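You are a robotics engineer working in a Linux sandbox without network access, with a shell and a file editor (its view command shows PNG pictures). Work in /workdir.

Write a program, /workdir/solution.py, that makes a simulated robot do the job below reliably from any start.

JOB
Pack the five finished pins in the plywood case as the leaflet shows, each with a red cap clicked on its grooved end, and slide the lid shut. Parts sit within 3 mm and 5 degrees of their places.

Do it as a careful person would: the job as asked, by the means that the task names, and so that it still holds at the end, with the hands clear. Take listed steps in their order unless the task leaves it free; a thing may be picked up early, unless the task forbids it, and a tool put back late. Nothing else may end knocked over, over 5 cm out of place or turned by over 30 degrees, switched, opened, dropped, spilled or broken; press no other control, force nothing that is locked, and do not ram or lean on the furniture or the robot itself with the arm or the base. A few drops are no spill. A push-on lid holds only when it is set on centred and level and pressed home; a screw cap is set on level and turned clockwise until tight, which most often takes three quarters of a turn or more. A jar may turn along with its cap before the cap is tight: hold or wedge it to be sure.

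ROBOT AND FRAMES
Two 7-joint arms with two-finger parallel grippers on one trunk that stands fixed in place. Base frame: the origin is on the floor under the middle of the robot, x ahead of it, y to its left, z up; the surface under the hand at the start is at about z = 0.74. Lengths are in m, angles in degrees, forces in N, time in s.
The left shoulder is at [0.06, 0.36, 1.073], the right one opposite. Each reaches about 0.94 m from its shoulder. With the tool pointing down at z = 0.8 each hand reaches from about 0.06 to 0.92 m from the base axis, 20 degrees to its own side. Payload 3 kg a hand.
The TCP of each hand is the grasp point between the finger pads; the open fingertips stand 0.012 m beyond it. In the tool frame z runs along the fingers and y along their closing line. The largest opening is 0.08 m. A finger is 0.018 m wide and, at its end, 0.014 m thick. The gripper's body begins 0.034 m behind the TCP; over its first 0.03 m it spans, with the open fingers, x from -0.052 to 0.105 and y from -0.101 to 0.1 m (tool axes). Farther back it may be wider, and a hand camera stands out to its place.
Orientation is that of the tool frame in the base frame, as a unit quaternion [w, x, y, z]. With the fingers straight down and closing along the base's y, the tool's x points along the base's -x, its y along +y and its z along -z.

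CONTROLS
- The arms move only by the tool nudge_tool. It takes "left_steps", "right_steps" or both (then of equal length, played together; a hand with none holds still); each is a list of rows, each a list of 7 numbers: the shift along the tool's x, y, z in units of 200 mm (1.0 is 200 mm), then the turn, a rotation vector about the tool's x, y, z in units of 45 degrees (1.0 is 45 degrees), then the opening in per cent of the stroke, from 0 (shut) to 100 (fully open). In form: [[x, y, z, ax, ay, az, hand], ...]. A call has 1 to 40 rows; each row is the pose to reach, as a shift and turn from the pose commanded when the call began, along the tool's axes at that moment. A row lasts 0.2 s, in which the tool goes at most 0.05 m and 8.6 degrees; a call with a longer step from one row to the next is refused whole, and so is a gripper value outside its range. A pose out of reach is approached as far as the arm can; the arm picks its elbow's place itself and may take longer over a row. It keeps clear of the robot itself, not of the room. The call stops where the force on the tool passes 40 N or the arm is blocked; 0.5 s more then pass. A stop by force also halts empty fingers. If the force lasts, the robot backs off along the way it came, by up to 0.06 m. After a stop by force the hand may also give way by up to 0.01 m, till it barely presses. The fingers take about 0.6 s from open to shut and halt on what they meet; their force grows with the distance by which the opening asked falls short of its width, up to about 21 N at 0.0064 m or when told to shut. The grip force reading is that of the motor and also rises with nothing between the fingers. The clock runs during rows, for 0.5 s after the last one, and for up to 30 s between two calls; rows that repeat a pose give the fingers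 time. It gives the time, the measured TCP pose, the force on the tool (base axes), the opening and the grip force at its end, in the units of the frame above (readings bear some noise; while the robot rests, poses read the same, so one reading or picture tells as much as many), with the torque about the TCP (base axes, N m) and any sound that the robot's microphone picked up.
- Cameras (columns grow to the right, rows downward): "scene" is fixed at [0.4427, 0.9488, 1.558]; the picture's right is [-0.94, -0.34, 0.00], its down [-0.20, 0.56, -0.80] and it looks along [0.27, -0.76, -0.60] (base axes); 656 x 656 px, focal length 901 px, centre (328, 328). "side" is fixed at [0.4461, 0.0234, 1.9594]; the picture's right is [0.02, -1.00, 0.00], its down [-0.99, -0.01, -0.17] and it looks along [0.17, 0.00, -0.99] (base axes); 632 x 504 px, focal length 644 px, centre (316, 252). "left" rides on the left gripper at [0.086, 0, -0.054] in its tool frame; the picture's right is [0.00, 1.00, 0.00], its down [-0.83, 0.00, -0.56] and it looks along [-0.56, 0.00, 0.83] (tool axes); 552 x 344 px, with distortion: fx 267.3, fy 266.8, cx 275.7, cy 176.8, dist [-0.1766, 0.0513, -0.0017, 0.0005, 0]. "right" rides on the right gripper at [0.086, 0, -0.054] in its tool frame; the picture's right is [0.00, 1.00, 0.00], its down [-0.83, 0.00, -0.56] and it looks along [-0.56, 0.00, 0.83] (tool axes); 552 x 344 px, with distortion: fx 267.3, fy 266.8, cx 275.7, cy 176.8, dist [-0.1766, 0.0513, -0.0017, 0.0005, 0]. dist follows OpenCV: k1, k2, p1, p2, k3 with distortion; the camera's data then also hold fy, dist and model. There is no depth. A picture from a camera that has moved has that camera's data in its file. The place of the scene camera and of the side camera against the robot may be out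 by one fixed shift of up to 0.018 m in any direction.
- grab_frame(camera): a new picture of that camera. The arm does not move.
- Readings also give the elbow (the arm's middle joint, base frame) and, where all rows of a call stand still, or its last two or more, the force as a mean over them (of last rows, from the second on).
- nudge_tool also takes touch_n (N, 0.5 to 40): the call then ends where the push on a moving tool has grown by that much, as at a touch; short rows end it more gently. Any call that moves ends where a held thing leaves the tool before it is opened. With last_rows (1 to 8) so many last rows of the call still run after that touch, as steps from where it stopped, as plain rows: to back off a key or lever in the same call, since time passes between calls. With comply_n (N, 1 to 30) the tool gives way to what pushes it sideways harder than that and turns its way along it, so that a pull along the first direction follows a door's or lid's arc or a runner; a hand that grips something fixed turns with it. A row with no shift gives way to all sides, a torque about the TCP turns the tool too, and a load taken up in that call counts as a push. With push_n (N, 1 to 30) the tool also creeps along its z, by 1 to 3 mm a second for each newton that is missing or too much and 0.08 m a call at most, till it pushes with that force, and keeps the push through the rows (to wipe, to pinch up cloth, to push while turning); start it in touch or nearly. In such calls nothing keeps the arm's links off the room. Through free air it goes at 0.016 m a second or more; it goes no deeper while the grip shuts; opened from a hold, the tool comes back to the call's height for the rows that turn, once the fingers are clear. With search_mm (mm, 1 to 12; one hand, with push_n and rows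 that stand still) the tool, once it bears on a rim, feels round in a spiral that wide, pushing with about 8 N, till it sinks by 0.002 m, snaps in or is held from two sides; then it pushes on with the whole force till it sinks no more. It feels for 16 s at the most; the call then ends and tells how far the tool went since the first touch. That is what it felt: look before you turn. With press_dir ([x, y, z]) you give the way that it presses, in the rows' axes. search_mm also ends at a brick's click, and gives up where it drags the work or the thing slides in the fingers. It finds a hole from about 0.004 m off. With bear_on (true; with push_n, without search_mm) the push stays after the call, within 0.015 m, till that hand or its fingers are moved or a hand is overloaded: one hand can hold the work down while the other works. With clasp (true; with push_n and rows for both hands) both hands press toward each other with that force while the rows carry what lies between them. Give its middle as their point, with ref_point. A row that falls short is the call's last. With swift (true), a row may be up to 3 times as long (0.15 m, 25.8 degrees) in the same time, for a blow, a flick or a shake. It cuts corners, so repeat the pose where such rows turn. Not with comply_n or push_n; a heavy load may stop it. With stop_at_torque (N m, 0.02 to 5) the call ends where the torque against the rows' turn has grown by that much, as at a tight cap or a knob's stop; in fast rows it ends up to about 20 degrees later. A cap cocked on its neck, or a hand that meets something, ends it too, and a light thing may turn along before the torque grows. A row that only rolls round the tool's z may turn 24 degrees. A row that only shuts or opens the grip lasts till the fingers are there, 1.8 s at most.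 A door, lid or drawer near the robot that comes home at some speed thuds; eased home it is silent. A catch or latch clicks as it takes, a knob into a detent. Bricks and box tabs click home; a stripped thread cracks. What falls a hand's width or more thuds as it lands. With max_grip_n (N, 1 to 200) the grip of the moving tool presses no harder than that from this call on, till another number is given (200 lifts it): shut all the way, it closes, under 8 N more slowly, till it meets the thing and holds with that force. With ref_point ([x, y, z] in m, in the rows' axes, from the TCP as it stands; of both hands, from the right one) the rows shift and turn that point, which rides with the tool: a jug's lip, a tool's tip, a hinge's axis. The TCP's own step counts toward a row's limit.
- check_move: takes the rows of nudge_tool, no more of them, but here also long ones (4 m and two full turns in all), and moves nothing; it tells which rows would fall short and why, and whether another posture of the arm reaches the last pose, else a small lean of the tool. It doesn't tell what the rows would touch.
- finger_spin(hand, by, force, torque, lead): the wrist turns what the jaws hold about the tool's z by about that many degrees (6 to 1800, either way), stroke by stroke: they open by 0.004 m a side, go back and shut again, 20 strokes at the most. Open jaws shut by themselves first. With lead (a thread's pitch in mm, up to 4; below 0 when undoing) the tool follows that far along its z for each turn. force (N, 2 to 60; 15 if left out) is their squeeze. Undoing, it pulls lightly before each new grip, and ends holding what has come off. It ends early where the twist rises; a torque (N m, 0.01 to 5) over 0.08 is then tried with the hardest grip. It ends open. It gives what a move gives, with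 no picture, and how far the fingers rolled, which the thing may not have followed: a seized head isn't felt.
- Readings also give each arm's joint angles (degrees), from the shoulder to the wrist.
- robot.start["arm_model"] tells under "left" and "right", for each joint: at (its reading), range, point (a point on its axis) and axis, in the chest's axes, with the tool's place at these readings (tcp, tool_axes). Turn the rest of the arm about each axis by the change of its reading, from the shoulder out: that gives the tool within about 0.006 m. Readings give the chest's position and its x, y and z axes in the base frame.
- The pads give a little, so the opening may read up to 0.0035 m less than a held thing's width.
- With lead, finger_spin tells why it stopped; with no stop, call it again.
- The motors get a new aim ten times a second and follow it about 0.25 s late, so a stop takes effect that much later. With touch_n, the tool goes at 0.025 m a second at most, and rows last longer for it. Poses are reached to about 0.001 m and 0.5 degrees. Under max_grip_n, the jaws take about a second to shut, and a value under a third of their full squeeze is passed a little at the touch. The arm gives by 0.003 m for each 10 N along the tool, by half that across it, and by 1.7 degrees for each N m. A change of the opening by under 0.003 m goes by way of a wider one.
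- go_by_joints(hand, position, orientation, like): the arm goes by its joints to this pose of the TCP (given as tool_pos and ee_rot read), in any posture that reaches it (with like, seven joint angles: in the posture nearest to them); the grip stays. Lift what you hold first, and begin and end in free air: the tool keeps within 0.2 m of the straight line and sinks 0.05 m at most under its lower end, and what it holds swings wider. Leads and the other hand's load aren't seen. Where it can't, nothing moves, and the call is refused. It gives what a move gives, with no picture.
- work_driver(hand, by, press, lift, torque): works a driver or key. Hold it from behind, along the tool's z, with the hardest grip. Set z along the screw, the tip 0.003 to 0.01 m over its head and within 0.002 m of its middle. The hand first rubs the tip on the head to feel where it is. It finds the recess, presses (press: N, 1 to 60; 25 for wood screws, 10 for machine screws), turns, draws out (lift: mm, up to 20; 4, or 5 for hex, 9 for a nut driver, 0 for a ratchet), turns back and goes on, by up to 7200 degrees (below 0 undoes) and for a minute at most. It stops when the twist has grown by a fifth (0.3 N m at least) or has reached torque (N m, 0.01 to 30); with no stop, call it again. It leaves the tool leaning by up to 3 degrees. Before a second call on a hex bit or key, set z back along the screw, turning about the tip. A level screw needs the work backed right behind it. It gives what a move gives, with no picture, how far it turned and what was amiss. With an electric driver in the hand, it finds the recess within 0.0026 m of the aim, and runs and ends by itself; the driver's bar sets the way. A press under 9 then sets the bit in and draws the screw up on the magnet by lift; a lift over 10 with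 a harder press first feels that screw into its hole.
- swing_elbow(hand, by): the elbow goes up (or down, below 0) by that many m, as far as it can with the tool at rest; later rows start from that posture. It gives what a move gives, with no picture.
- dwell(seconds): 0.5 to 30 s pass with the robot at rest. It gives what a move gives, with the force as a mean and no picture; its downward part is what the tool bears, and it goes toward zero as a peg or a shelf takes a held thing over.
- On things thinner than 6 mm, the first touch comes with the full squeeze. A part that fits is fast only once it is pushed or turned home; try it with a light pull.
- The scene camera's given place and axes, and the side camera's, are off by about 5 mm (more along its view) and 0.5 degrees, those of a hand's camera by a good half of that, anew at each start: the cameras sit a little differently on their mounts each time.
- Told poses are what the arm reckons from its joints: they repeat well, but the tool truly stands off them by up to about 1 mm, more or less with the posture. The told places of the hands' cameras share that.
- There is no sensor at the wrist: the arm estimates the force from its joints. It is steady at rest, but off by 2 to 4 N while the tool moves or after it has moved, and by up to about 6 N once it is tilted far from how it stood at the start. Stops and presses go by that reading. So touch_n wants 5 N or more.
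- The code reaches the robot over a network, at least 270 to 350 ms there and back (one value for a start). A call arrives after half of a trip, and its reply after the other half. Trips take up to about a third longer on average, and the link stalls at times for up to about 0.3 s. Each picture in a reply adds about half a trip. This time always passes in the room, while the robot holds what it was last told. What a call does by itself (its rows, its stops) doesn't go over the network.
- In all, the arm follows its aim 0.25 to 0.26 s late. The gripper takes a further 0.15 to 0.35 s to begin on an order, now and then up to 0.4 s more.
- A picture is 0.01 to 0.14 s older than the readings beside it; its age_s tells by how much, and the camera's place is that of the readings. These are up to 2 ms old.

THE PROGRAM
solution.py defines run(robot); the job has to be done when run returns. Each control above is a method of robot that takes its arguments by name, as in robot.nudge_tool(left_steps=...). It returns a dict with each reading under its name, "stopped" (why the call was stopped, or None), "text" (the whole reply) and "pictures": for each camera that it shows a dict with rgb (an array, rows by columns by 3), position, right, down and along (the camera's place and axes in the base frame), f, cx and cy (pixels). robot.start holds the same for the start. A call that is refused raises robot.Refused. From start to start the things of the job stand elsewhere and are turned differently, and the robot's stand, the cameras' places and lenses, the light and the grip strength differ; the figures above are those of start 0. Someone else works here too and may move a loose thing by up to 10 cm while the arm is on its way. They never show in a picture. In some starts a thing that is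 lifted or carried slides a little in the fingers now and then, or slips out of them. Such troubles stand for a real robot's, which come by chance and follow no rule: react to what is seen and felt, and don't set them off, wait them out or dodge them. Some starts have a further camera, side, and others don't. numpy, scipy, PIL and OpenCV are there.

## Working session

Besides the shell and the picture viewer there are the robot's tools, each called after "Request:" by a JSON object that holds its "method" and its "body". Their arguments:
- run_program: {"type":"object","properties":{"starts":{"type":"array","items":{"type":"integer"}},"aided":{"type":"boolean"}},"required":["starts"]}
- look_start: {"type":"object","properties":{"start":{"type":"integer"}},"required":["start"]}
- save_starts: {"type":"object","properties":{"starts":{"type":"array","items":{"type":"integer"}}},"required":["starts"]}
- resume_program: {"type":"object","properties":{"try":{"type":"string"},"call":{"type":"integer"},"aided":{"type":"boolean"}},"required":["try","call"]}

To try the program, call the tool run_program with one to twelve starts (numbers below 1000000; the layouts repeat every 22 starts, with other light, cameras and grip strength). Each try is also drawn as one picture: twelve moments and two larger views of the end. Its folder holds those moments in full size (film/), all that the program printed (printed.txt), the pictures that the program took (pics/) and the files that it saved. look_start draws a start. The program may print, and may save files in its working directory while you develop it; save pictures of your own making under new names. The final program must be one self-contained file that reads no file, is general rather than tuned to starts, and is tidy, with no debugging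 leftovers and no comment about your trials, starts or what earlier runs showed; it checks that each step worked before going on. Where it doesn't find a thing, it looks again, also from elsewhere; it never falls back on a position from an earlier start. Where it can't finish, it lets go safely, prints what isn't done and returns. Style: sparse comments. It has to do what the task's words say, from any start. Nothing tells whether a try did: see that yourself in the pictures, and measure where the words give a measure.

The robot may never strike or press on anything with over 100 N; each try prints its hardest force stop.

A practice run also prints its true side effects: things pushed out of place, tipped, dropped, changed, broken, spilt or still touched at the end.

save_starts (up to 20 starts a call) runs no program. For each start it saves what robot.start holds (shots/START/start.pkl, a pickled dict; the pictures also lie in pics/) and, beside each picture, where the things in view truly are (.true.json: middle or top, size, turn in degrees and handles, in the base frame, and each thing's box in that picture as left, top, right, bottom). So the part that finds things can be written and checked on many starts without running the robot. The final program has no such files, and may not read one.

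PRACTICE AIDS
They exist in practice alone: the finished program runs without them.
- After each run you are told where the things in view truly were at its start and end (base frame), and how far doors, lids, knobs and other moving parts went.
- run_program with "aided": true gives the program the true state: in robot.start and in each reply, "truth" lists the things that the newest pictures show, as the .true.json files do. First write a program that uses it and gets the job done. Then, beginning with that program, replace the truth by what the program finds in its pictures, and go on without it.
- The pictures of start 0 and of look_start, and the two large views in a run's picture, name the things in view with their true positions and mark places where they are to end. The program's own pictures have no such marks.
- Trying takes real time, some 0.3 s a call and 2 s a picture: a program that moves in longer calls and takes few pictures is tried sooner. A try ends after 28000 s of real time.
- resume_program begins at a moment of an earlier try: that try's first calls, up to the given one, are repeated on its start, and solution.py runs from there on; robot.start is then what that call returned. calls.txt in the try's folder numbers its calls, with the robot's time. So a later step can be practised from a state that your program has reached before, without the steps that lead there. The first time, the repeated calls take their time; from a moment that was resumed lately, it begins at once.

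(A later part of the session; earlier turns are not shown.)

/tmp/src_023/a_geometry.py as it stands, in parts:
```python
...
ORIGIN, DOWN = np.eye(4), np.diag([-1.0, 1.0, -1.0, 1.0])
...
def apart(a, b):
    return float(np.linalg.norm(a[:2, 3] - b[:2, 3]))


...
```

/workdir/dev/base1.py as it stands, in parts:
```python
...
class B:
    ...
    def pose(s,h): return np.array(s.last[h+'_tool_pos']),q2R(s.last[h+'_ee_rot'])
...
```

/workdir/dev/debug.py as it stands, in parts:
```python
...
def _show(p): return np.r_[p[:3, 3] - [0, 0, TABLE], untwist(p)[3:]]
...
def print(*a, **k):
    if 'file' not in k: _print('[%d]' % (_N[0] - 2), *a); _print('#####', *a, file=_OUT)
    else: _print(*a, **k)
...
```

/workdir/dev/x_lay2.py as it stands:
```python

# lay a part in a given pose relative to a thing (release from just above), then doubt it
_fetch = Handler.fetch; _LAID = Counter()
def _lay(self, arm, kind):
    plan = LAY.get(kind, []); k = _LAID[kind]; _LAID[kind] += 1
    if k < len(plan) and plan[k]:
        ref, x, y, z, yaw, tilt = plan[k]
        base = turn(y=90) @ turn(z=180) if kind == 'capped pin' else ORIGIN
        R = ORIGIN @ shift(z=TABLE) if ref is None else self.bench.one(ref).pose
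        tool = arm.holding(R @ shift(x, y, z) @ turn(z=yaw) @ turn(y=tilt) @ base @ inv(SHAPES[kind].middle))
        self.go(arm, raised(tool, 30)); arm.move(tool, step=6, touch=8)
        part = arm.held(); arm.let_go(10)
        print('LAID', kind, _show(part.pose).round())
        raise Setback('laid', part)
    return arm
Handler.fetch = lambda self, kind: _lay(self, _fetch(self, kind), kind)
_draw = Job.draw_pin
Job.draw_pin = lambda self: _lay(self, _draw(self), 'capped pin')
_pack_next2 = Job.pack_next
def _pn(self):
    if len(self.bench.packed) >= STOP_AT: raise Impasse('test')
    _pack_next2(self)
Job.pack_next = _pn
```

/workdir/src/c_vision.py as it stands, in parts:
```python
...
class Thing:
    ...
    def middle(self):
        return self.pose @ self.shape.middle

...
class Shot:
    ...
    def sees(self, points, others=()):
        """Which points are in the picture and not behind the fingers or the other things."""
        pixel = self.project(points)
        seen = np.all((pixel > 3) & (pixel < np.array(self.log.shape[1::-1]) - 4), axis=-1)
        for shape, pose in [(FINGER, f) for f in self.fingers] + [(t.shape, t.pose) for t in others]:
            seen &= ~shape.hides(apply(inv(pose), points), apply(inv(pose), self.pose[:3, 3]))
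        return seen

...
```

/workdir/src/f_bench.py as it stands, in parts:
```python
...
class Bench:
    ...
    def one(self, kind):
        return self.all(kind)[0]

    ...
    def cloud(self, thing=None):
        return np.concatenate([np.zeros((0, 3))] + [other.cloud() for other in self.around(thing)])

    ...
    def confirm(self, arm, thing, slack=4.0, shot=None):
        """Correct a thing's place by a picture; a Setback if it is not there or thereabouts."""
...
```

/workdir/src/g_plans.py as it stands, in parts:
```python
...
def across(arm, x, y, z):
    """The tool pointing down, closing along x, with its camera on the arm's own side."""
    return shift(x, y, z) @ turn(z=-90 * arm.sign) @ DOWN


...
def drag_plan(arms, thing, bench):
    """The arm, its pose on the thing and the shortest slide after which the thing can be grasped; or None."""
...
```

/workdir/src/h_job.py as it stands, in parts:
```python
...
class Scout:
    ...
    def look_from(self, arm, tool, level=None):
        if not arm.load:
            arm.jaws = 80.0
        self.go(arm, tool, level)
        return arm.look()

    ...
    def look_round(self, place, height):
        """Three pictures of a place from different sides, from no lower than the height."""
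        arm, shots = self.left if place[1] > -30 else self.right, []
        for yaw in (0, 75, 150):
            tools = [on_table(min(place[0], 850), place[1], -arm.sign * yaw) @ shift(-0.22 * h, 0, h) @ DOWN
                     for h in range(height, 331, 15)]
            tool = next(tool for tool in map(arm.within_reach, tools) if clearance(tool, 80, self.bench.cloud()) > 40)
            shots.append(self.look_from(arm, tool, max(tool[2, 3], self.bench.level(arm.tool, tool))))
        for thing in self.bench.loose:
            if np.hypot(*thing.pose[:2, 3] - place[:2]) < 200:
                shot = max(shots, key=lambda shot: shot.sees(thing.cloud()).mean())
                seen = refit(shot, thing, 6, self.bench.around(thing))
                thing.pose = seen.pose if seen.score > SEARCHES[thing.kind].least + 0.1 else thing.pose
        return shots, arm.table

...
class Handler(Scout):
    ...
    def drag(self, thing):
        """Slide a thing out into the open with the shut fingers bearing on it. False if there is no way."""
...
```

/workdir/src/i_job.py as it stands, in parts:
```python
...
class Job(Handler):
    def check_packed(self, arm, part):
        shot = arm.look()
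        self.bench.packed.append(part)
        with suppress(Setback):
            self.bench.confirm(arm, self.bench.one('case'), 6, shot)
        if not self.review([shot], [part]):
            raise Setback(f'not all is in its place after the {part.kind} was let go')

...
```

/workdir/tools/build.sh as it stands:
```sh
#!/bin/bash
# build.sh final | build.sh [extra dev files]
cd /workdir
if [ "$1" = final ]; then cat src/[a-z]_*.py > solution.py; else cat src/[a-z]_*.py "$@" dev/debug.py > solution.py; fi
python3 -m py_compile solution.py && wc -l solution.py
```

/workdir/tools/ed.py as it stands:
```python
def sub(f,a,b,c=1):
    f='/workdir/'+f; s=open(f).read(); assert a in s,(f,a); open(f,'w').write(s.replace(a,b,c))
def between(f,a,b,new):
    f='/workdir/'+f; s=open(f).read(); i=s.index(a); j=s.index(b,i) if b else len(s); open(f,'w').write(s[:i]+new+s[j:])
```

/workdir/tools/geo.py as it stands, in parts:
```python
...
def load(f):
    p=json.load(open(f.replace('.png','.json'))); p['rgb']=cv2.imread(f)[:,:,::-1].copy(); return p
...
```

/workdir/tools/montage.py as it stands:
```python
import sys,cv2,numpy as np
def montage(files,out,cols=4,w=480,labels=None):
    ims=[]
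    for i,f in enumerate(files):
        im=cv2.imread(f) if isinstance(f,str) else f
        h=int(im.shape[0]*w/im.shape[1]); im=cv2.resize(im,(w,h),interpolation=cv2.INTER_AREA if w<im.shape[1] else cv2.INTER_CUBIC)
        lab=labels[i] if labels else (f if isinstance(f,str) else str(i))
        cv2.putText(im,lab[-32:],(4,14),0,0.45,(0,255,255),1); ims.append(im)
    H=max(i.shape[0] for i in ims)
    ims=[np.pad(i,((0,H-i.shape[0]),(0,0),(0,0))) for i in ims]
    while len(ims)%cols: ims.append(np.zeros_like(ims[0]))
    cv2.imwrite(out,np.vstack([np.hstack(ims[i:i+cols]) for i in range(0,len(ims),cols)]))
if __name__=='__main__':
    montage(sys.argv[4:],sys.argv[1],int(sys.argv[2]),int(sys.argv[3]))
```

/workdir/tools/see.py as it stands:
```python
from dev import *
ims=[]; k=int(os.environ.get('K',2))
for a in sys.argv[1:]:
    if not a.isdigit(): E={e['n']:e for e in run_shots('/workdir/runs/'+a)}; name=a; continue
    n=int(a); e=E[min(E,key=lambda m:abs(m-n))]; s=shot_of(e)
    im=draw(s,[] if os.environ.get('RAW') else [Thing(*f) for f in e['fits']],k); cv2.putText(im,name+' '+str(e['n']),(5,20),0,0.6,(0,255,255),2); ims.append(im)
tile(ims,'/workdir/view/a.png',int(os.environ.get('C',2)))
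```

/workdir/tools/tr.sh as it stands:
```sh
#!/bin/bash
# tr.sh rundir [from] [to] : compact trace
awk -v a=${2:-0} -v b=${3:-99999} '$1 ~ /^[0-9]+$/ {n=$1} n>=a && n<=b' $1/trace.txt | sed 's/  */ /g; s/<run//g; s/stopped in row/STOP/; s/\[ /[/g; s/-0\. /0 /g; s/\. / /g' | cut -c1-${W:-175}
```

```bash
cd /workdir && cat > dev/x_drag.py <<'EOF'

_tk = Handler.tackle; _DR = Counter(); _fr = free_run; _bg = best_grasp
def _t2(self, things):
    global best_grasp
    t = things[0]; _DR[t.kind] += _LAID[t.kind] > 0
    if _DR[t.kind] == 1:
        t = min(things, key=lambda o: np.linalg.norm(o.middle()[:2, 3] - self.leads[o.kind][0][:2])); p0 = t.middle()
        best_grasp = lambda arm, th, *a: _bg(arm, th, *a) if apart(th.middle(), p0) > 35 else None
        plan = drag_plan(self.sides, t, self.bench)
        print('FORCED DRAG', t.kind, _show(p0).round(), plan and (plan[0].side, _show(plan[1]).round(), plan[2].round()))
        try: ok = self.drag(t)
        finally: best_grasp = _bg
        if ok: return True
    return _tk(self, things)
Handler.tackle = _t2
EOF
cat > dev/x_cfg.py <<'EOF'

LAY = {'beech comb': [('case', 118, -40, 30, 0, -30)], 'cap': [('block', -50, 20, 20, 0, 0)], 'capped pin': [('case', 0, 115, 30, 0, 0)]}
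STOP_AT = 3
EOF
tools/build.sh dev/x_cfg.py dev/x_lay2.py dev/x_drag.py
```

```text
2043 solution.py
```

Request:
{"method": "run_program", "body": {"starts": [19], "aided": true}}

```text
start 19: the program ran to its end; ended at 632 s after 266 calls; force stops 0; side effects: none; picture: runs/029_start19/film.png
truly, at the start (base frame, m): plywood case middle [0.763, -0.044, 0.769], turned -82.0 degrees; beech comb middle [0.79, -0.263, 0.75], turned -88.0 degrees; black comb middle [0.829, 0.262, 0.748], turned -104.0 degrees; beech comb middle [0.919, -0.218, 0.75], turned -87.0 degrees; black comb middle [0.9, 0.198, 0.748], turned -83.0 degrees; finished steel pin middle [0.741, 0.364, 0.823], turned -89.0 degrees; finished steel pin middle [0.742, 0.319, 0.823], turned -89.0 degrees; finished steel pin middle [0.743, 0.274, 0.823], turned -89.0 degrees; finished steel pin middle [0.744, 0.229, 0.823], turned -89.0 degrees; finished steel pin middle [0.746, 0.184, 0.823], turned -89.0 degrees; sliding plywood lid middle [0.632, -0.31, 0.752], turned -88.0 degrees; red end cap middle [0.758, 0.424, 0.749], turned -102.0 degrees; red end cap middle [0.58, 0.308, 0.749], turned -102.0 degrees; red end cap middle [0.587, 0.113, 0.749], turned -101.0 degrees; red end cap middle [0.617, 0.24, 0.749], turned -106.0 degrees; red end cap middle [0.604, 0.021, 0.749], turned -54.0 degrees
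truly, at the end (base frame, m): plywood case middle [0.898, -0.225, 0.781], turned -90.0 degrees; beech comb middle [0.917, -0.235, 0.767], turned -131.0 degrees; black comb middle [0.829, 0.262, 0.748], turned -104.0 degrees; beech comb middle [0.958, -0.211, 0.75], turned -91.0 degrees; black comb middle [0.9, 0.198, 0.748], turned -83.0 degrees; finished steel pin middle [0.741, 0.364, 0.823], turned -89.0 degrees; finished steel pin middle [0.742, 0.319, 0.823], turned -89.0 degrees; finished steel pin middle [0.743, 0.274, 0.823], turned -89.0 degrees; finished steel pin middle [0.744, 0.229, 0.823], turned -89.0 degrees; finished steel pin middle [0.746, 0.184, 0.823], turned -89.0 degrees; sliding plywood lid middle [0.632, -0.31, 0.752], turned -88.0 degrees; red end cap middle [0.758, 0.424, 0.749], turned -102.0 degrees; red end cap middle [0.58, 0.308, 0.749], turned -102.0 degrees; red end cap middle [0.587, 0.113, 0.749], turned -101.0 degrees; red end cap middle [0.617, 0.24, 0.749], turned -106.0 degrees; red end cap middle [0.65, 0.106, 0.749], turned -143.0 degrees
[52] LAID beech comb [806. -75.  43.   2. -30.   6.]
[52] Setback: laid.
[67] FORCED DRAG beech comb [691. -49.  35.  -7. 169.   1.] None
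[80] Setback: the fingers did not close on the beech comb.
[109] Setback: the fingers did not close on the beech comb.
[134] Setback: the fingers did not close on the beech comb.
[161] Setback: the fingers did not close on the beech comb.
[184] Setback: the fingers did not close on the beech comb.
[207] Setback: the fingers did not close on the beech comb.
[230] Setback: the fingers did not close on the beech comb.
[253] Setback: the fingers did not close on the beech comb.
[253] Not done, as there were too many setbacks. Still to go in: 2 x beech comb, 5 x capped pin, 2 x black comb, 1 x lid.
```

```bash
cd /workdir && W=175 tools/tr.sh runs/029_start19 44 112 | grep -v "LOOK\|travel<go<look_round"; K=2 C=3 ./py tools/see.py 029_start19 57 63 65 67 75 107
```

```text
 fit confirm<grasp<take beech comb [789.6 -262.1 0 0 0 1.8] d [0.1 0.2 0 0 0 0 ] 0.86 ERR [-0.4 0.9 0 ] tilt 0/0 yaw -0.2
 45 104.8 r grasp<take<tackle [790.4 -278.4 50.3] yaw 91.9 [-0.2 0.1] w 31.7 F [0.1 0.6 0.3] q -7 56 18 76 -19 50 -76 
 46 106.8 r grasp<take<tackle [789.5 -278.1 21.8] yaw 91.9 [0.2 0.1] w 31.7 F [-0.5 0.6 -0.4] q -6 59 17 75 -20 48 -76 
 47 108.4 r set_jaws<close_on<grasp [789.7 -278.3 22.1] yaw 91.3 [0.2 0.1] w 11.2 F [0.2 0.6 -0.6] q -6 59 17 75 -20 48 -76 
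 48 110.2 r lift<take<tackle [789.8 -277.8 62.2] yaw 91.3 [0.2 0.1] w 11.2 F [0.6 -0.1 0.6] q -7 55 18 77 -19 51 -76 
 49 113.3 r travel<go<pack_comb [797.3 -91.6 74.7] yaw 96.8 [3.2 -30.5] w 11.2 F [1 3.1 6.6] q 16 53 3 86 -37 13 -46 
 50 115.1 r pack_comb [796.9 -92.5 61.9] yaw 96.5 [3.3 -29.7] w 11.4 F [-2 1.3 2.1] q 15 54 3 85 -36 13 -46 STOP 4 (right hand): the force on the tool changed by as much as wa
 51 116.5 r set_jaws<let_go<pack_comb [796.6 -93.6 62 ] yaw 96.0 [2.9 -29.6] w 21.3 F [-1.1 0.8 -0.3] q 16 54 3 85 -36 13 -46 
 52 118.3 r let_go<pack_comb [776.5 -95.2 96.7] yaw 96.0 [3.3 -29.5] w 21.3 F [-0.2 0.5 -0.1] q 15 47 3 93 -37 13 -45 
##### LAID beech comb [806 -75 43 2 -30 6.]
##### Setback: laid.
 53 119.3 r set_jaws<let_go<draw_back [776.6 -95.2 96.6] yaw 96.0 [3.3 -29.5] w 21.3 F [-0.8 0.6 -0.5] q 15 47 3 93 -37 13 -45 
 54 121.0 r let_go<draw_back [761.8 -97.7 122.2] yaw 96.0 [3.3 -29.5] w 21.3 F [-0.3 -0.1 -0.5] q 15 42 4 98 -37 13 -44 
 55 122.8 r rise<draw_back [761.8 -97.3 226.1] yaw 96.0 [3.3 -29.6] w 21.3 F [-0.7 0.8 0.3] q 10 32 11 100 -31 22 -52 
 SNAP 55 hunt beech comb
 fit look_round<hunt<account case [683.7 -65.2 0 0 0 5 ] d [2.2 -16.2 0 0 0 -1.2] 0.23 ERR [-91.3 -7.2 0 ] tilt 0/0 yaw 0.0
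 fit look_round<hunt<account beech comb [918.3 -217.7 0 0 0 2.9] d [-0.4 -0.1 0 0 0 0 ] 0.75 ERR [-0.7 0.3 0 ] tilt 0/0 yaw -0.1
 STRAY beech comb [801 -75.9 770 ] none 7s
 fit look_round<hunt<account case [678 -65.9 0 0 0 5.1] d [-3.6 -16.4 0 0 0 -1.1] 0.23 ERR [-97 -7.9 0 ] tilt 0/0 yaw 0.1
 fit look_round<hunt<account beech comb [918.5 -217.8 0 0 0 2.9] d [0.2 -0.1 0 0 0 0 ] 0.86 ERR [-0.5 0.2 0 ] tilt 0/0 yaw -0.1
 fit offset<sits<claim beech comb [717.7 -45.9 2.1 -4 -0.2 6.2] d [0 0 -3.9 -4 0 0 ] 0.16 ERR [-91.4 35.8 -33.9] tilt 21/4 yaw 12.2
 STRAY beech comb [801 -75.9 770 ] found 5s
 fit hunt<account beech comb [689.1 -48.9 44.7 -7.5 168.7 0.7] d [0 0 0 0 0 0.] 0.66 ERR [-118 32.3 -11.1] tilt 21/169 yaw -168.9
 SNAP 67 beech comb 0
 SNAP 67 tackle beech comb
##### FORCED DRAG beech comb [691 -49 35 -7 169 1.] None
 68 177.5 r travel<go<grasp [682.9 -96.8 96.9] yaw 94.9 [0.9 -10.7] w 32.5 F [0.4 0.3 0.6] q 12 37 12 105 -21 29 -57 
 fit confirm<grasp<take beech comb [689.2 -50.6 44.7 -7.9 168.7 0.8] d [0 -1.7 0 -0.1 0 -0.3] 0.66 ERR [-117.9 30.6 -11.1] tilt 21/169 yaw -168.6
 70 179.7 r grasp<take<tackle [687.1 -98.9 74 ] yaw 95.2 [1.1 -10.9] w 32.5 F [0.1 0.2 0.2] q 12 40 11 104 -22 27 -57 
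 71 181.8 r grasp<take<tackle [694.2 -98.5 47 ] yaw 95.2 [1.1 -10.9] w 32.5 F [-0.6 -0.3 0.5] q 12 44 10 101 -23 26 -56 
 72 183.2 r set_jaws<close_on<grasp [694 -98.7 46.9] yaw 95.2 [0.9 -10.9] w 10.7 F [-0.4 -0.3 -0.3] q 13 44 10 101 -23 26 -56 
 73 184.9 r lift<take<tackle [692.7 -98.9 87 ] yaw 95.2 [1.2 -11.1] w 10.7 F [-0.6 0.1 -3.1] q 11 39 12 104 -22 28 -58 
 74 190.3 r travel<go<hand_over [532.3 -1.7 190.2] yaw 0.4 [44.8 0.1] w 8.8 F [0.8 -3 -4.5] q -1 18 35 127 67 30 -28 
 75 195.9 l travel<hand_over<fetch [610 112.7 284.3] yaw -154.2 [-38.5 -1.3] w 44.2 F [0.2 -1.3 0.6] q -9 10 27 120 46 47 -168 
 76 198.4 l travel<hand_over<fetch [628.2 51.9 226.4] yaw -179.8 [-44.8 0 ] w 44.2 F [0.3 -1.7 1 ] q -10 23 34 115 49 39 -197 
 fit hand_over<fetch<pack_comb beech comb [585.5 -0.3 187.7 -100 -102.3 -42.1] d [-1.1 5.3 0.6 -0.1 -0.1 -1 ] 0.35 ERR [51.5 116.7 103.6] tilt 52/135 yaw 161.8
 78 200.3 l hand_over<fetch<pack_comb [629.6 31.5 209.1] yaw -179.9 [-45.4 0.1] w 44.2 F [1.6 -4.1 0.3] q -8 27 35 113 49 36 -197 
 79 202.4 l hand_over<fetch<pack_comb [628.2 15.1 190.6] yaw -179.9 [-44.7 0 ] w 44.2 F [1 0.7 3.7] q -6 30 34 112 48 33 -197 
 80 203.8 l set_jaws<close_on<hand_over [629.7 16 189.5] yaw -180.1 [-44.8 -0.2] w 0.0 F [3.2 4.2 -0.2] q -6 30 34 112 48 33 -197 
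##### Setback: the fingers did not close on the beech comb.
 81 205.5 l set_jaws<let_go<draw_back [629.1 15.3 190.2] yaw -180.4 [-44.9 0 ] w 10.1 F [4.5 1.7 1.4] q -6 30 35 112 48 33 -197 
 82 207.2 l let_go<draw_back [627.6 33.8 209.9] yaw -180.4 [-45 0.1] w 9.9 F [1.9 -3.7 -2.1] q -9 27 35 114 49 36 -198 
 83 208.6 l rise<draw_back [627.9 34 225.2] yaw -180.4 [-45 0.1] w 9.9 F [1.4 -0.6 -2.6] q -9 25 35 114 48 38 -196 
 84 210.2 r lift<draw_back [531.7 -1.2 230.5] yaw 0.2 [44.8 0.1] w 8.8 F [0.4 -2.5 -4.9] q -2 12 34 128 64 34 -22 
 85 216.5 l travel<park<go [517.3 416.2 306.3] yaw -25.5 [-6.5 -0.8] w 9.9 F [-1.5 -3.4 1.3] q -28 -14 18 137 13 57 -43 
 86 219.0 l travel<park<go [500.5 479.7 310.3] yaw -0.1 [0.1 -0.5] w 9.9 F [-2.3 -2.2 0.9] q -34 -15 18 138 6 56 -20 
 87 223.4 r travel<go<put_down [818.6 -212.5 47.5] yaw 90.2 [0.1 -1.2] w 10.4 F [-1.7 -0.2 5.7] q 4 63 11 62 -12 54 -74 
 88 224.8 r put_down<empty_hands [819.2 -212.7 50.9] yaw 90.2 [0 -1.5] w 9.9 F [-1.9 0.9 4.1] q 4 63 11 62 -12 54 -74 STOP 3 (right hand): the force on the tool changed by as 
 89 226.8 r set_jaws<let_go<put_down [819.6 -212.3 50.5] yaw 90.2 [0.1 -1.5] w 19.5 F [0.1 -0.1 0.2] q 4 63 11 63 -12 54 -74 
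 90 228.6 r let_go<put_down<empty_hands [816.5 -213.3 87 ] yaw 90.1 [0.2 0 ] w 19.5 F [-0.2 0.2 0.2] q 4 59 11 63 -11 59 -74 
 SNAP 90 beech comb 0
 SNAP 90 tackle beech comb
 91 230.6 r travel<go<grasp [815.1 -212.8 72 ] yaw 90.1 [0.2 0 ] w 32.5 F [0.1 -0.4 1.5] q 4 60 11 63 -11 57 -74 
 fit confirm<grasp<take beech comb [819.2 -160.1 20 -0.3 180 0 ] d [-4.2 4.9 0 0 0 -0.2] 0.80 ERR [-107.8 55.9 0 ] tilt 1/180 yaw -182.8
 93 233.7 r travel<go<grasp [819.7 -208.2 72.1] yaw 90.2 [-0.2 0.5] w 32.5 F [-0.7 0.6 0.1] q 5 62 11 59 -12 60 -74 
 fit confirm<grasp<take beech comb [817.6 -151 20 -0.5 180 0 ] d [1.6 9.1 0 0 0 -0.1] 0.70 ERR [-109.4 65 0 ] tilt 1/180 yaw -182.7
 95 236.8 r travel<go<grasp [818.1 -198.5 72.4] yaw 90.1 [-0.2 0.3] w 32.5 F [-1.3 0.5 0.1] q 6 62 11 60 -12 59 -73 
 fit confirm<grasp<take beech comb [818.2 -141.5 20 -0.4 180 0 ] d [-0.7 9.5 0 0 0 0.1] 0.73 ERR [-108.8 74.5 0 ] tilt 1/180 yaw -182.7
 97 239.8 r travel<go<grasp [818.3 -190.1 72.3] yaw 90.1 [0.3 0 ] w 32.5 F [-1.1 -0.1 0.4] q 6 63 11 59 -12 59 -73 
 fit confirm<grasp<take beech comb [818.2 -139.5 20 0.4 -180 0 ] d [0 2 0 0 0 0.] 0.73 ERR [-108.8 76.5 0 ] tilt 1/180 yaw -182.7
 99 242.1 r grasp<take<tackle [818.4 -187.7 49.6] yaw 90.3 [0 0.2] w 32.5 F [0 0.8 0.4] q 6 66 11 57 -12 59 -73 
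100 244.2 r grasp<take<tackle [818.7 -187.2 23.9] yaw 90.3 [0 0.2] w 32.5 F [0.3 -0.4 2.6] q 7 69 11 55 -12 57 -73 
101 245.6 r set_jaws<close_on<grasp [819.3 -186.5 24.2] yaw 90.4 [0 -0.8] w 11.7 F [-0.6 -1.6 3 ] q 7 68 11 56 -12 56 -73 
102 247.5 r lift<take<tackle [818.8 -187.4 62.8] yaw 90.4 [0.1 -0.1] w 8.8 F [-1 0.3 -3.5] q 6 64 11 58 -12 59 -73 
103 252.8 r travel<go<hand_over [532.3 -0.1 191.1] yaw 0.1 [45 0.] w 8.8 F [0.1 -2.8 -4 ] q 1 17 33 127 68 31 -28 
104 258.2 l travel<hand_over<fetch [609.2 114.6 284.6] yaw -152.9 [-38.3 -2.1] w 43.9 F [-0.1 -1.4 1.6] q -5 9 23 121 47 47 -168 
105 260.6 l travel<hand_over<fetch [628 51.9 226.5] yaw -179.8 [-45.2 -0.1] w 43.9 F [3.2 -1.6 -0.4] q -6 22 30 114 52 40 -199 
 fit hand_over<fetch<pack_comb beech comb [581.8 1.3 189.5 -101.2 -100.3 -41.6] d [-0.2 1.5 0.1 0 0 0.6] 0.34 ERR [63.8 135.4 86.5] tilt 49/135 yaw 164.3
107 262.6 l hand_over<fetch<pack_comb [629.9 31.4 209.1] yaw -179.8 [-45.2 -0.1] w 43.9 F [1.1 -1.1 -0.8] q -4 26 30 113 51 38 -198 
108 264.6 l hand_over<fetch<pack_comb [628.8 14.9 190.7] yaw -180.2 [-45.3 0.3] w 44.2 F [2.1 1.8 4.9] q -3 29 31 112 51 35 -199 
109 266.5 l set_jaws<close_on<hand_over [629.5 16.1 189.1] yaw -180.1 [-45 -0.1] w 0.0 F [4.1 2.3 1.9] q -3 29 31 112 51 35 -199 
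##### Setback: the fingers did not close on the beech comb.
110 268.8 l set_jaws<let_go<draw_back [630.1 18.5 190.6] yaw -180.1 [-45 0.] w 10.1 F [1.8 -0.3 2.1] q -3 29 31 112 51 35 -199 
111 270.4 l let_go<draw_back [628 34 209.7] yaw -180.1 [-44.9 0 ] w 9.9 F [1.6 -4.9 -1.7] q -5 26 31 113 51 38 -198 
112 271.8 l rise<draw_back [628 34.1 224.9] yaw -180.1 [-44.9 0 ] w 9.9 F [0.8 -1.1 -1 ] q -5 24 31 113 51 39 -197 
```

View /workdir/runs/029_start19/film.png

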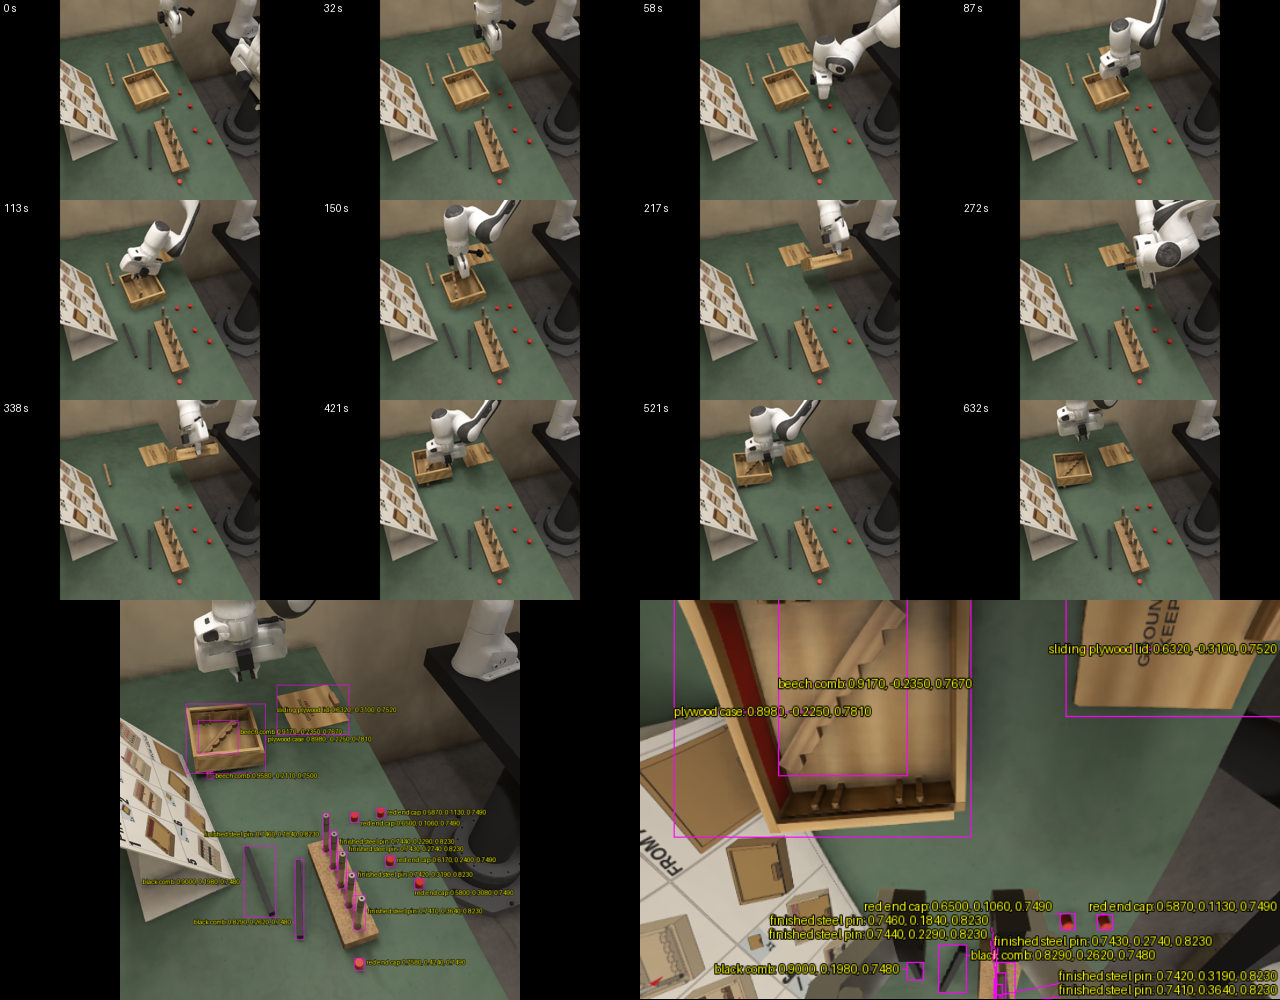

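```bash
cd /workdir && W=175 tools/tr.sh runs/029_start19 18 44 | grep -v "LOOK\|travel<go<look_round"; ./py - <<'EOF'
from dev import *
for e in pickle.load(open('/workdir/runs/029_start19/log.pkl','rb'))[:24]:
    c=[o for o in e['truth'] if 'case' in o['name']]
    print(e['n'],e['where'],c and (c[0]['centre'],c[0]['yaw']))
EOF
```

```text
 fit find<calibrate<account case [760 -43.3 0 0 0 8 ] d [0 1.1 0 0 0 0 ] 0.90 ERR [-3 0.7 0 ] tilt 0/0 yaw -0.0
 fit calibrate<calibrate<account case [761.1 -43.9 -1.6 0.1 -0.1 8.1] d [1 -0.7 -1.6 0.1 -0.1 0.1] 0.90 ERR [-2 0.1 -1.6] tilt 0/0 yaw 0.1
 fit calibrate<calibrate<account case [763.3 -46 -1.2 0.1 0 8.1] d [2.9 -3.1 -1.2 0.1 0 0.1] 0.93 ERR [0.4 -2 -1.2] tilt 0/0 yaw 0.1
 fit calibrate<calibrate<account case [765.5 -44 -2 0.1 -0.1 8.1] d [5.3 -1.4 -2 0.1 -0.1 0.1] 0.93 ERR [2.5 -0.1 -2 ] tilt 0/0 yaw 0.1
 19 44.9 r travel<go<view [800.9 -330 260.3] yaw 90.3 [0.2 0 ] w 80.1 F [-0.8 1.9 0.7] q -10 41 18 71 -12 70 -82 
 fit find<collect<survey lid [631.2 -309.5 0 0 0 2.3] d [0.3 1.3 0 0 0 -1.7] 0.96 ERR [-0.8 0.5 0 ] tilt 0/0 yaw 0.3
 fit find<collect<survey beech comb [918.7 -217.7 0 0 0 2.9] d [-2.1 -2.1 0 0 0 -0.1] 0.81 ERR [-0.3 0.3 0 ] tilt 0/0 yaw -0.1
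 fit find<collect<survey beech comb [789.4 -262.3 0 0 0 1.8] d [0.5 -1.9 0 0 0 -1.2] 0.82 ERR [-0.6 0.7 0 ] tilt 0/0 yaw -0.2
 SNAP 20 beech comb 0
 21 52.2 r travel<park<go [499.7 -478.4 312 ] yaw -0.2 [0.1 0.5] w 80.1 F [0.1 0.9 0 ] q -21 -14 6 137 2 58 -16 
 22 56.4 l travel<go<grasp [603 22 64.3] yaw -14.6 [0.3 0 ] w 38.2 F [-0.3 -2.2 0.4] q 14 40 19 105 -20 38 30 
 fit confirm<grasp<take cap [603.3 20.3 0 0 0 0 ] d [0.3 0 0 0 0 0 ] 1.00 ERR [-0.7 -0.7 0 ] tilt 0/0
 24 58.4 l grasp<take<bring_case [603.3 20.8 44.8] yaw -15.1 [-0.2 0.1] w 38.2 F [-2.2 -1.6 0.9] q 14 42 18 105 -21 37 30 
 25 60.4 l grasp<take<bring_case [603.9 20.5 17.2] yaw -15.1 [0.4 0.1] w 38.2 F [-0.7 -1.9 0.6] q 16 46 17 103 -22 35 31 
 26 61.8 l set_jaws<close_on<grasp [603.6 19.3 17.4] yaw -15.1 [0.4 0.1] w 16.1 F [-0.6 0.4 1.1] q 16 46 17 103 -22 35 31 
 27 63.5 l lift<take<bring_case [602.8 19.8 57.2] yaw -15.1 [0.4 0.1] w 16.1 F [-0.9 -1.3 -0.3] q 14 41 18 105 -20 38 30 
 28 69.0 l travel<go<put_down [650.7 104.4 36.4] yaw -105.1 [-0.3 0 ] w 16.1 F [-0.2 -2.1 1.5] q -2 46 27 103 -31 38 -63 
 29 70.8 l put_down<bring_case<pack_comb [650.7 105 17.4] yaw -105.1 [0.1 -0.2] w 16.1 F [-1.7 -1.3 3.1] q -1 48 25 102 -32 37 -62 
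 30 72.0 l set_jaws<let_go<put_down [649.6 105.6 16.2] yaw -105.1 [0.1 -0.2] w 26.0 F [-0.5 -0.7 1.7] q -1 48 25 102 -32 37 -62 
 31 73.8 l let_go<put_down<bring_case [649.6 105.5 56.5] yaw -105.1 [0.1 -0.2] w 26.0 F [0.4 -1.1 1.6] q -2 43 27 104 -30 40 -63 
 32 79.7 l travel<park<go [500.9 479.9 310.4] yaw 0.0 [-0.2 0.5] w 26.0 F [-0.8 -1.4 1.7] q -37 -15 21 137 6 58 -20 
 33 83.9 r travel<go<grasp [680.5 -55.7 96.9] yaw 98.0 [-0.1 -0.2] w 32.2 F [-0.1 0.3 0.7] q 6 44 23 92 -22 48 -59 
 fit confirm<grasp<bring_case case [763.3 -43.3 0 0 0 8 ] d [0 0.1 0 0 0 0 ] 0.98 ERR [0.3 0.7 0 ] tilt 0/0 yaw -0.0
 35 86.6 r grasp<bring_case<pack_comb [680.6 -55.7 76.3] yaw 97.9 [0.1 0.2] w 32.2 F [-0.8 0.4 -0.2] q 7 47 23 92 -23 46 -59 
 36 88.7 r grasp<bring_case<pack_comb [680.4 -54.7 47.9] yaw 97.9 [0.1 0.2] w 32.2 F [-1.1 0.9 0.4] q 8 50 22 90 -24 44 -58 
 37 90.1 r set_jaws<close_on<grasp [680.3 -54.9 47.8] yaw 98.0 [-0.1 -0.2] w 8.8 F [-1.5 0.6 -0.2] q 8 50 21 91 -24 44 -58 
 38 92.7 r bring_case<pack_comb [596.9 -58.6 48.4] yaw 96.3 [0 0.2] w 8.8 F [-0.8 0.1 -0.2] q 7 40 22 110 -24 35 -51 
 39 94.2 r set_jaws<let_go<bring_case [597.1 -59 49.6] yaw 96.3 [0 0.2] w 28.9 F [-0.4 0.8 -1.2] q 7 39 22 110 -24 35 -51 
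 40 96.0 r let_go<bring_case<pack_comb [596.6 -58.4 88.9] yaw 96.3 [0 0.2] w 28.9 F [-0.9 0.2 -0.1] q 6 35 24 112 -22 38 -53 
 41 97.6 r bring_case<pack_comb [650.6 -53.9 129.9] yaw 95.8 [0 0.2] w 28.9 F [-0.8 -1 -0.6] q 5 37 25 100 -20 48 -56 
 fit confirm<bring_case<pack_comb case [679.8 -49.2 0 0 0 6.2] d [-0.1 0.8 0 0 0 0.2] 0.99 ERR [-0.2 0.8 0 ] tilt 0/0 yaw 0.2
 43 102.2 r travel<go<grasp [789.4 -277.8 72.2] yaw 91.9 [-0.2 0.1] w 31.7 F [-0.7 1.2 0.4] q -7 54 18 78 -19 52 -76 
 fit confirm<grasp<take beech comb [789.6 -262.1 0 0 0 1.8] d [0.1 0.2 0 0 0 0 ] 0.86 ERR [-0.4 0.9 0 ] tilt 0/0 yaw -0.2
3 view<calibrate<account ([0.763, -0.044, 0.769], -82.0)
5 view<calibrate<account ([0.763, -0.044, 0.769], -82.0)
7 view<calibrate<account ([0.763, -0.044, 0.769], -82.0)
9 view<survey<account ([0.763, -0.044, 0.769], -82.0)
11 view<survey<account ([0.763, -0.044, 0.769], -82.0)
14 view<calibrate<account ([0.763, -0.044, 0.769], -82.0)
16 view<calibrate<account ([0.763, -0.044, 0.769], -82.0)
18 view<calibrate<account ([0.763, -0.044, 0.769], -82.0)
20 view<survey<account ([0.763, -0.044, 0.769], -82.0)
23 confirm<grasp<take ([0.763, -0.044, 0.769], -82.0)
34 confirm<grasp<bring_case ([0.763, -0.044, 0.769], -82.0)
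42 confirm<bring_case<pack_comb ([0.68, -0.05, 0.769], -84.0)
44 confirm<grasp<take ([0.778, -0.055, 0.769], -84.0)
57 look_round<hunt<account ([0.775, -0.058, 0.769], -85.0)
59 look_round<hunt<account ([0.775, -0.058, 0.769], -85.0)
61 look_round<hunt<account ([0.775, -0.058, 0.769], -85.0)
63 look_round<hunt<account ([0.775, -0.058, 0.769], -85.0)
65 look_round<hunt<account ([0.775, -0.058, 0.769], -85.0)
67 look_round<hunt<account ([0.775, -0.058, 0.769], -85.0)
69 confirm<grasp<take ([0.775, -0.058, 0.769], -85.0)
77 hand_over<fetch<pack_comb ([0.565, -0.044, 0.856], -177.0)
92 confirm<grasp<take ([0.903, -0.179, 0.786], -90.0)
94 confirm<grasp<take ([0.903, -0.179, 0.786], -90.0)
96 confirm<grasp<take ([0.903, -0.179, 0.786], -90.0)
```

```bash
cd /workdir && ./py - <<'EOF'
from ed import *
between('src/h_job.py','''                shot = max(shots, key=lambda shot: shot.sees(thing''','''        return shots, arm.table''','''                with suppress(Setback):
                    self.bench.confirm(arm, thing, 6, max(shots, key=lambda shot: shot.sees(thing.cloud()).mean()))
''')
sub('src/h_job.py','if np.hypot(*thing.pose[:2, 3] - place[:2]) < 200:','if np.hypot(*thing.pose[:2, 3] - place[:2]) < 250:')
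sub('dev/x_lay2.py',"        R = ORIGIN","        self.look_from(arm, self.bench.one('case').pose @ across(arm, 0, 0, 230)); self.bench.confirm(arm, self.bench.one('case'), 6); self.bring_case\n        R = ORIGIN")
EOF
tools/build.sh dev/x_cfg.py dev/x_lay2.py dev/x_drag.py
```

```text
2043 solution.py
```

Request:
{"method": "run_program", "body": {"starts": [21], "aided": true}}

```text
start 21: the program crashed; ended at 881 s after 377 calls; force stops 1, the hardest at 40 N; side effects: none; picture: runs/030_start21/film.png
truly, at the start (base frame, m): plywood case middle [0.81, -0.049, 0.769], turned -89.0 degrees; beech comb middle [0.797, -0.25, 0.75], turned -90.0 degrees; black comb middle [0.846, 0.232, 0.748], turned -90.0 degrees; beech comb middle [0.852, -0.273, 0.75], turned -72.0 degrees; black comb middle [0.891, 0.155, 0.748], turned -101.0 degrees; finished steel pin middle [0.765, 0.33, 0.823], turned -105.0 degrees; finished steel pin middle [0.754, 0.287, 0.823], turned -105.0 degrees; finished steel pin middle [0.742, 0.243, 0.823], turned -105.0 degrees; finished steel pin middle [0.731, 0.2, 0.823], turned -105.0 degrees; finished steel pin middle [0.72, 0.156, 0.823], turned -105.0 degrees; sliding plywood lid middle [0.656, -0.368, 0.752], turned -73.0 degrees; red end cap middle [0.589, 0.306, 0.749], turned -71.0 degrees; red end cap middle [0.556, 0.185, 0.749], turned -96.0 degrees; red end cap middle [0.598, 0.256, 0.749], turned -107.0 degrees; red end cap middle [0.647, 0.083, 0.749], turned -71.0 degrees; red end cap middle [0.596, 0.028, 0.749], turned -58.0 degrees
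truly, at the end (base frame, m): plywood case middle [0.643, -0.076, 0.769], turned -82.0 degrees; beech comb middle [0.606, -0.081, 0.756], turned -82.0 degrees; black comb middle [0.846, 0.232, 0.748], turned -90.0 degrees; beech comb middle [0.681, -0.07, 0.756], turned -82.0 degrees; black comb middle [0.891, 0.155, 0.748], turned -101.0 degrees; finished steel pin middle [0.765, 0.33, 0.823], turned -105.0 degrees; finished steel pin middle [0.754, 0.287, 0.823], turned -105.0 degrees; finished steel pin middle [0.742, 0.243, 0.823], turned -105.0 degrees; finished steel pin middle [0.731, 0.2, 0.823], turned -105.0 degrees; finished steel pin middle [0.72, 0.156, 0.823], turned -105.0 degrees; sliding plywood lid middle [0.656, -0.368, 0.752], turned -73.0 degrees; red end cap middle [0.589, 0.306, 0.749], turned -71.0 degrees; red end cap middle [0.664, 0.27, 0.749], turned -96.0 degrees; red end cap middle [0.598, 0.256, 0.749], turned -107.0 degrees; red end cap middle [0.647, 0.083, 0.749], turned -71.0 degrees; red end cap middle [0.59, 0.075, 0.749], turned -133.0 degrees
[858. -89.   7.  -1. -88.  -1.] ('right', array([ 862., -136.,   26., -175.,  -23.,  -23.]), array([-75., 130.,   0.]))
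[223] Setback: no beech comb can be grasped as it has to be.
[326] Setback: no beech comb can be grasped as it has to be.
[339] Setback: the right arm did not get there (None).
[340] Setback: the right arm did not get there (None).
[371] Setback: the left arm did not get there (stopped in row 14 (left hand): the force on the tool passed its limit at 40 N (the readings are from after the stop); the commanded pose is now the measured one).
Traceback (most recent call last):
  File "solution.py", line 2042, in run
    try: _run(robot)
         ~~~~^^^^^^^
  File "solution.py", line 1898, in run
    job.work()
    ~~~~~~~~^^
  File "solution.py", line 1880, in work
    self.pack_next()
    ~~~~~~~~~~~~~~^^
  File "solution.py", line 2025, in _n
    _next(self)
    ~~~~~^^^^^^
  File "solution.py", line 1928, in _pn
    _pack_next2(self)
    ~~~~~~~~~~~^^^^^^
  File "solution.py", line 1865, in pack_next
    {'capped pin': self.pack_pin, 'lid': self.shut_lid}.get(part.kind, self.pack_comb)(part)
    ~~~~~~~~~~~~~~~~~~~~~~~~~~~~~~~~~~~~~~~~~~~~~~~~~~~~~~~~~~~~~~~~~~~~~~~~~~~~~~~~~~^^^^^^
  File "solution.py", line 1816, in pack_pin
    self.cap_pin()
    ~~~~~~~~~~~~^^
  File "solution.py", line 1763, in cap_pin
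    arm, bench = self.fetch('cap'), self.bench
                 ~~~~~~~~~~^^^^^^^
  File "solution.py", line 1922, in <lambda>
    Handler.fetch = lambda self, kind: _lay(self, _fetch(self, kind), kind)
                                                  ~~~~~~^^^^^^^^^^^^
  File "solution.py", line 1645, in fetch
    if not any(map(self.tackle, filter(None, groups))):
           ~~~^^^^^^^^^^^^^^^^^^^^^^^^^^^^^^^^^^^^^^^^
  File "solution.py", line 2032, in _t
    return _tackle(self, things)
  File "solution.py", line 1936, in _t2
    t = min(things, key=lambda o: np.linalg.norm(o.middle()[:2, 3] - self.leads[o.kind][0][:2])); p0 = t.middle()
  File "solution.py", line 1936, in <lambda>
    t = min(things, key=lambda o: np.linalg.norm(o.middle()[:2, 3] - self.leads[o.kind][0][:2])); p0 = t.middle()
                                                                     ~~~~~~~~~~~~~~~~~~^^^
IndexError: list index out of range
```

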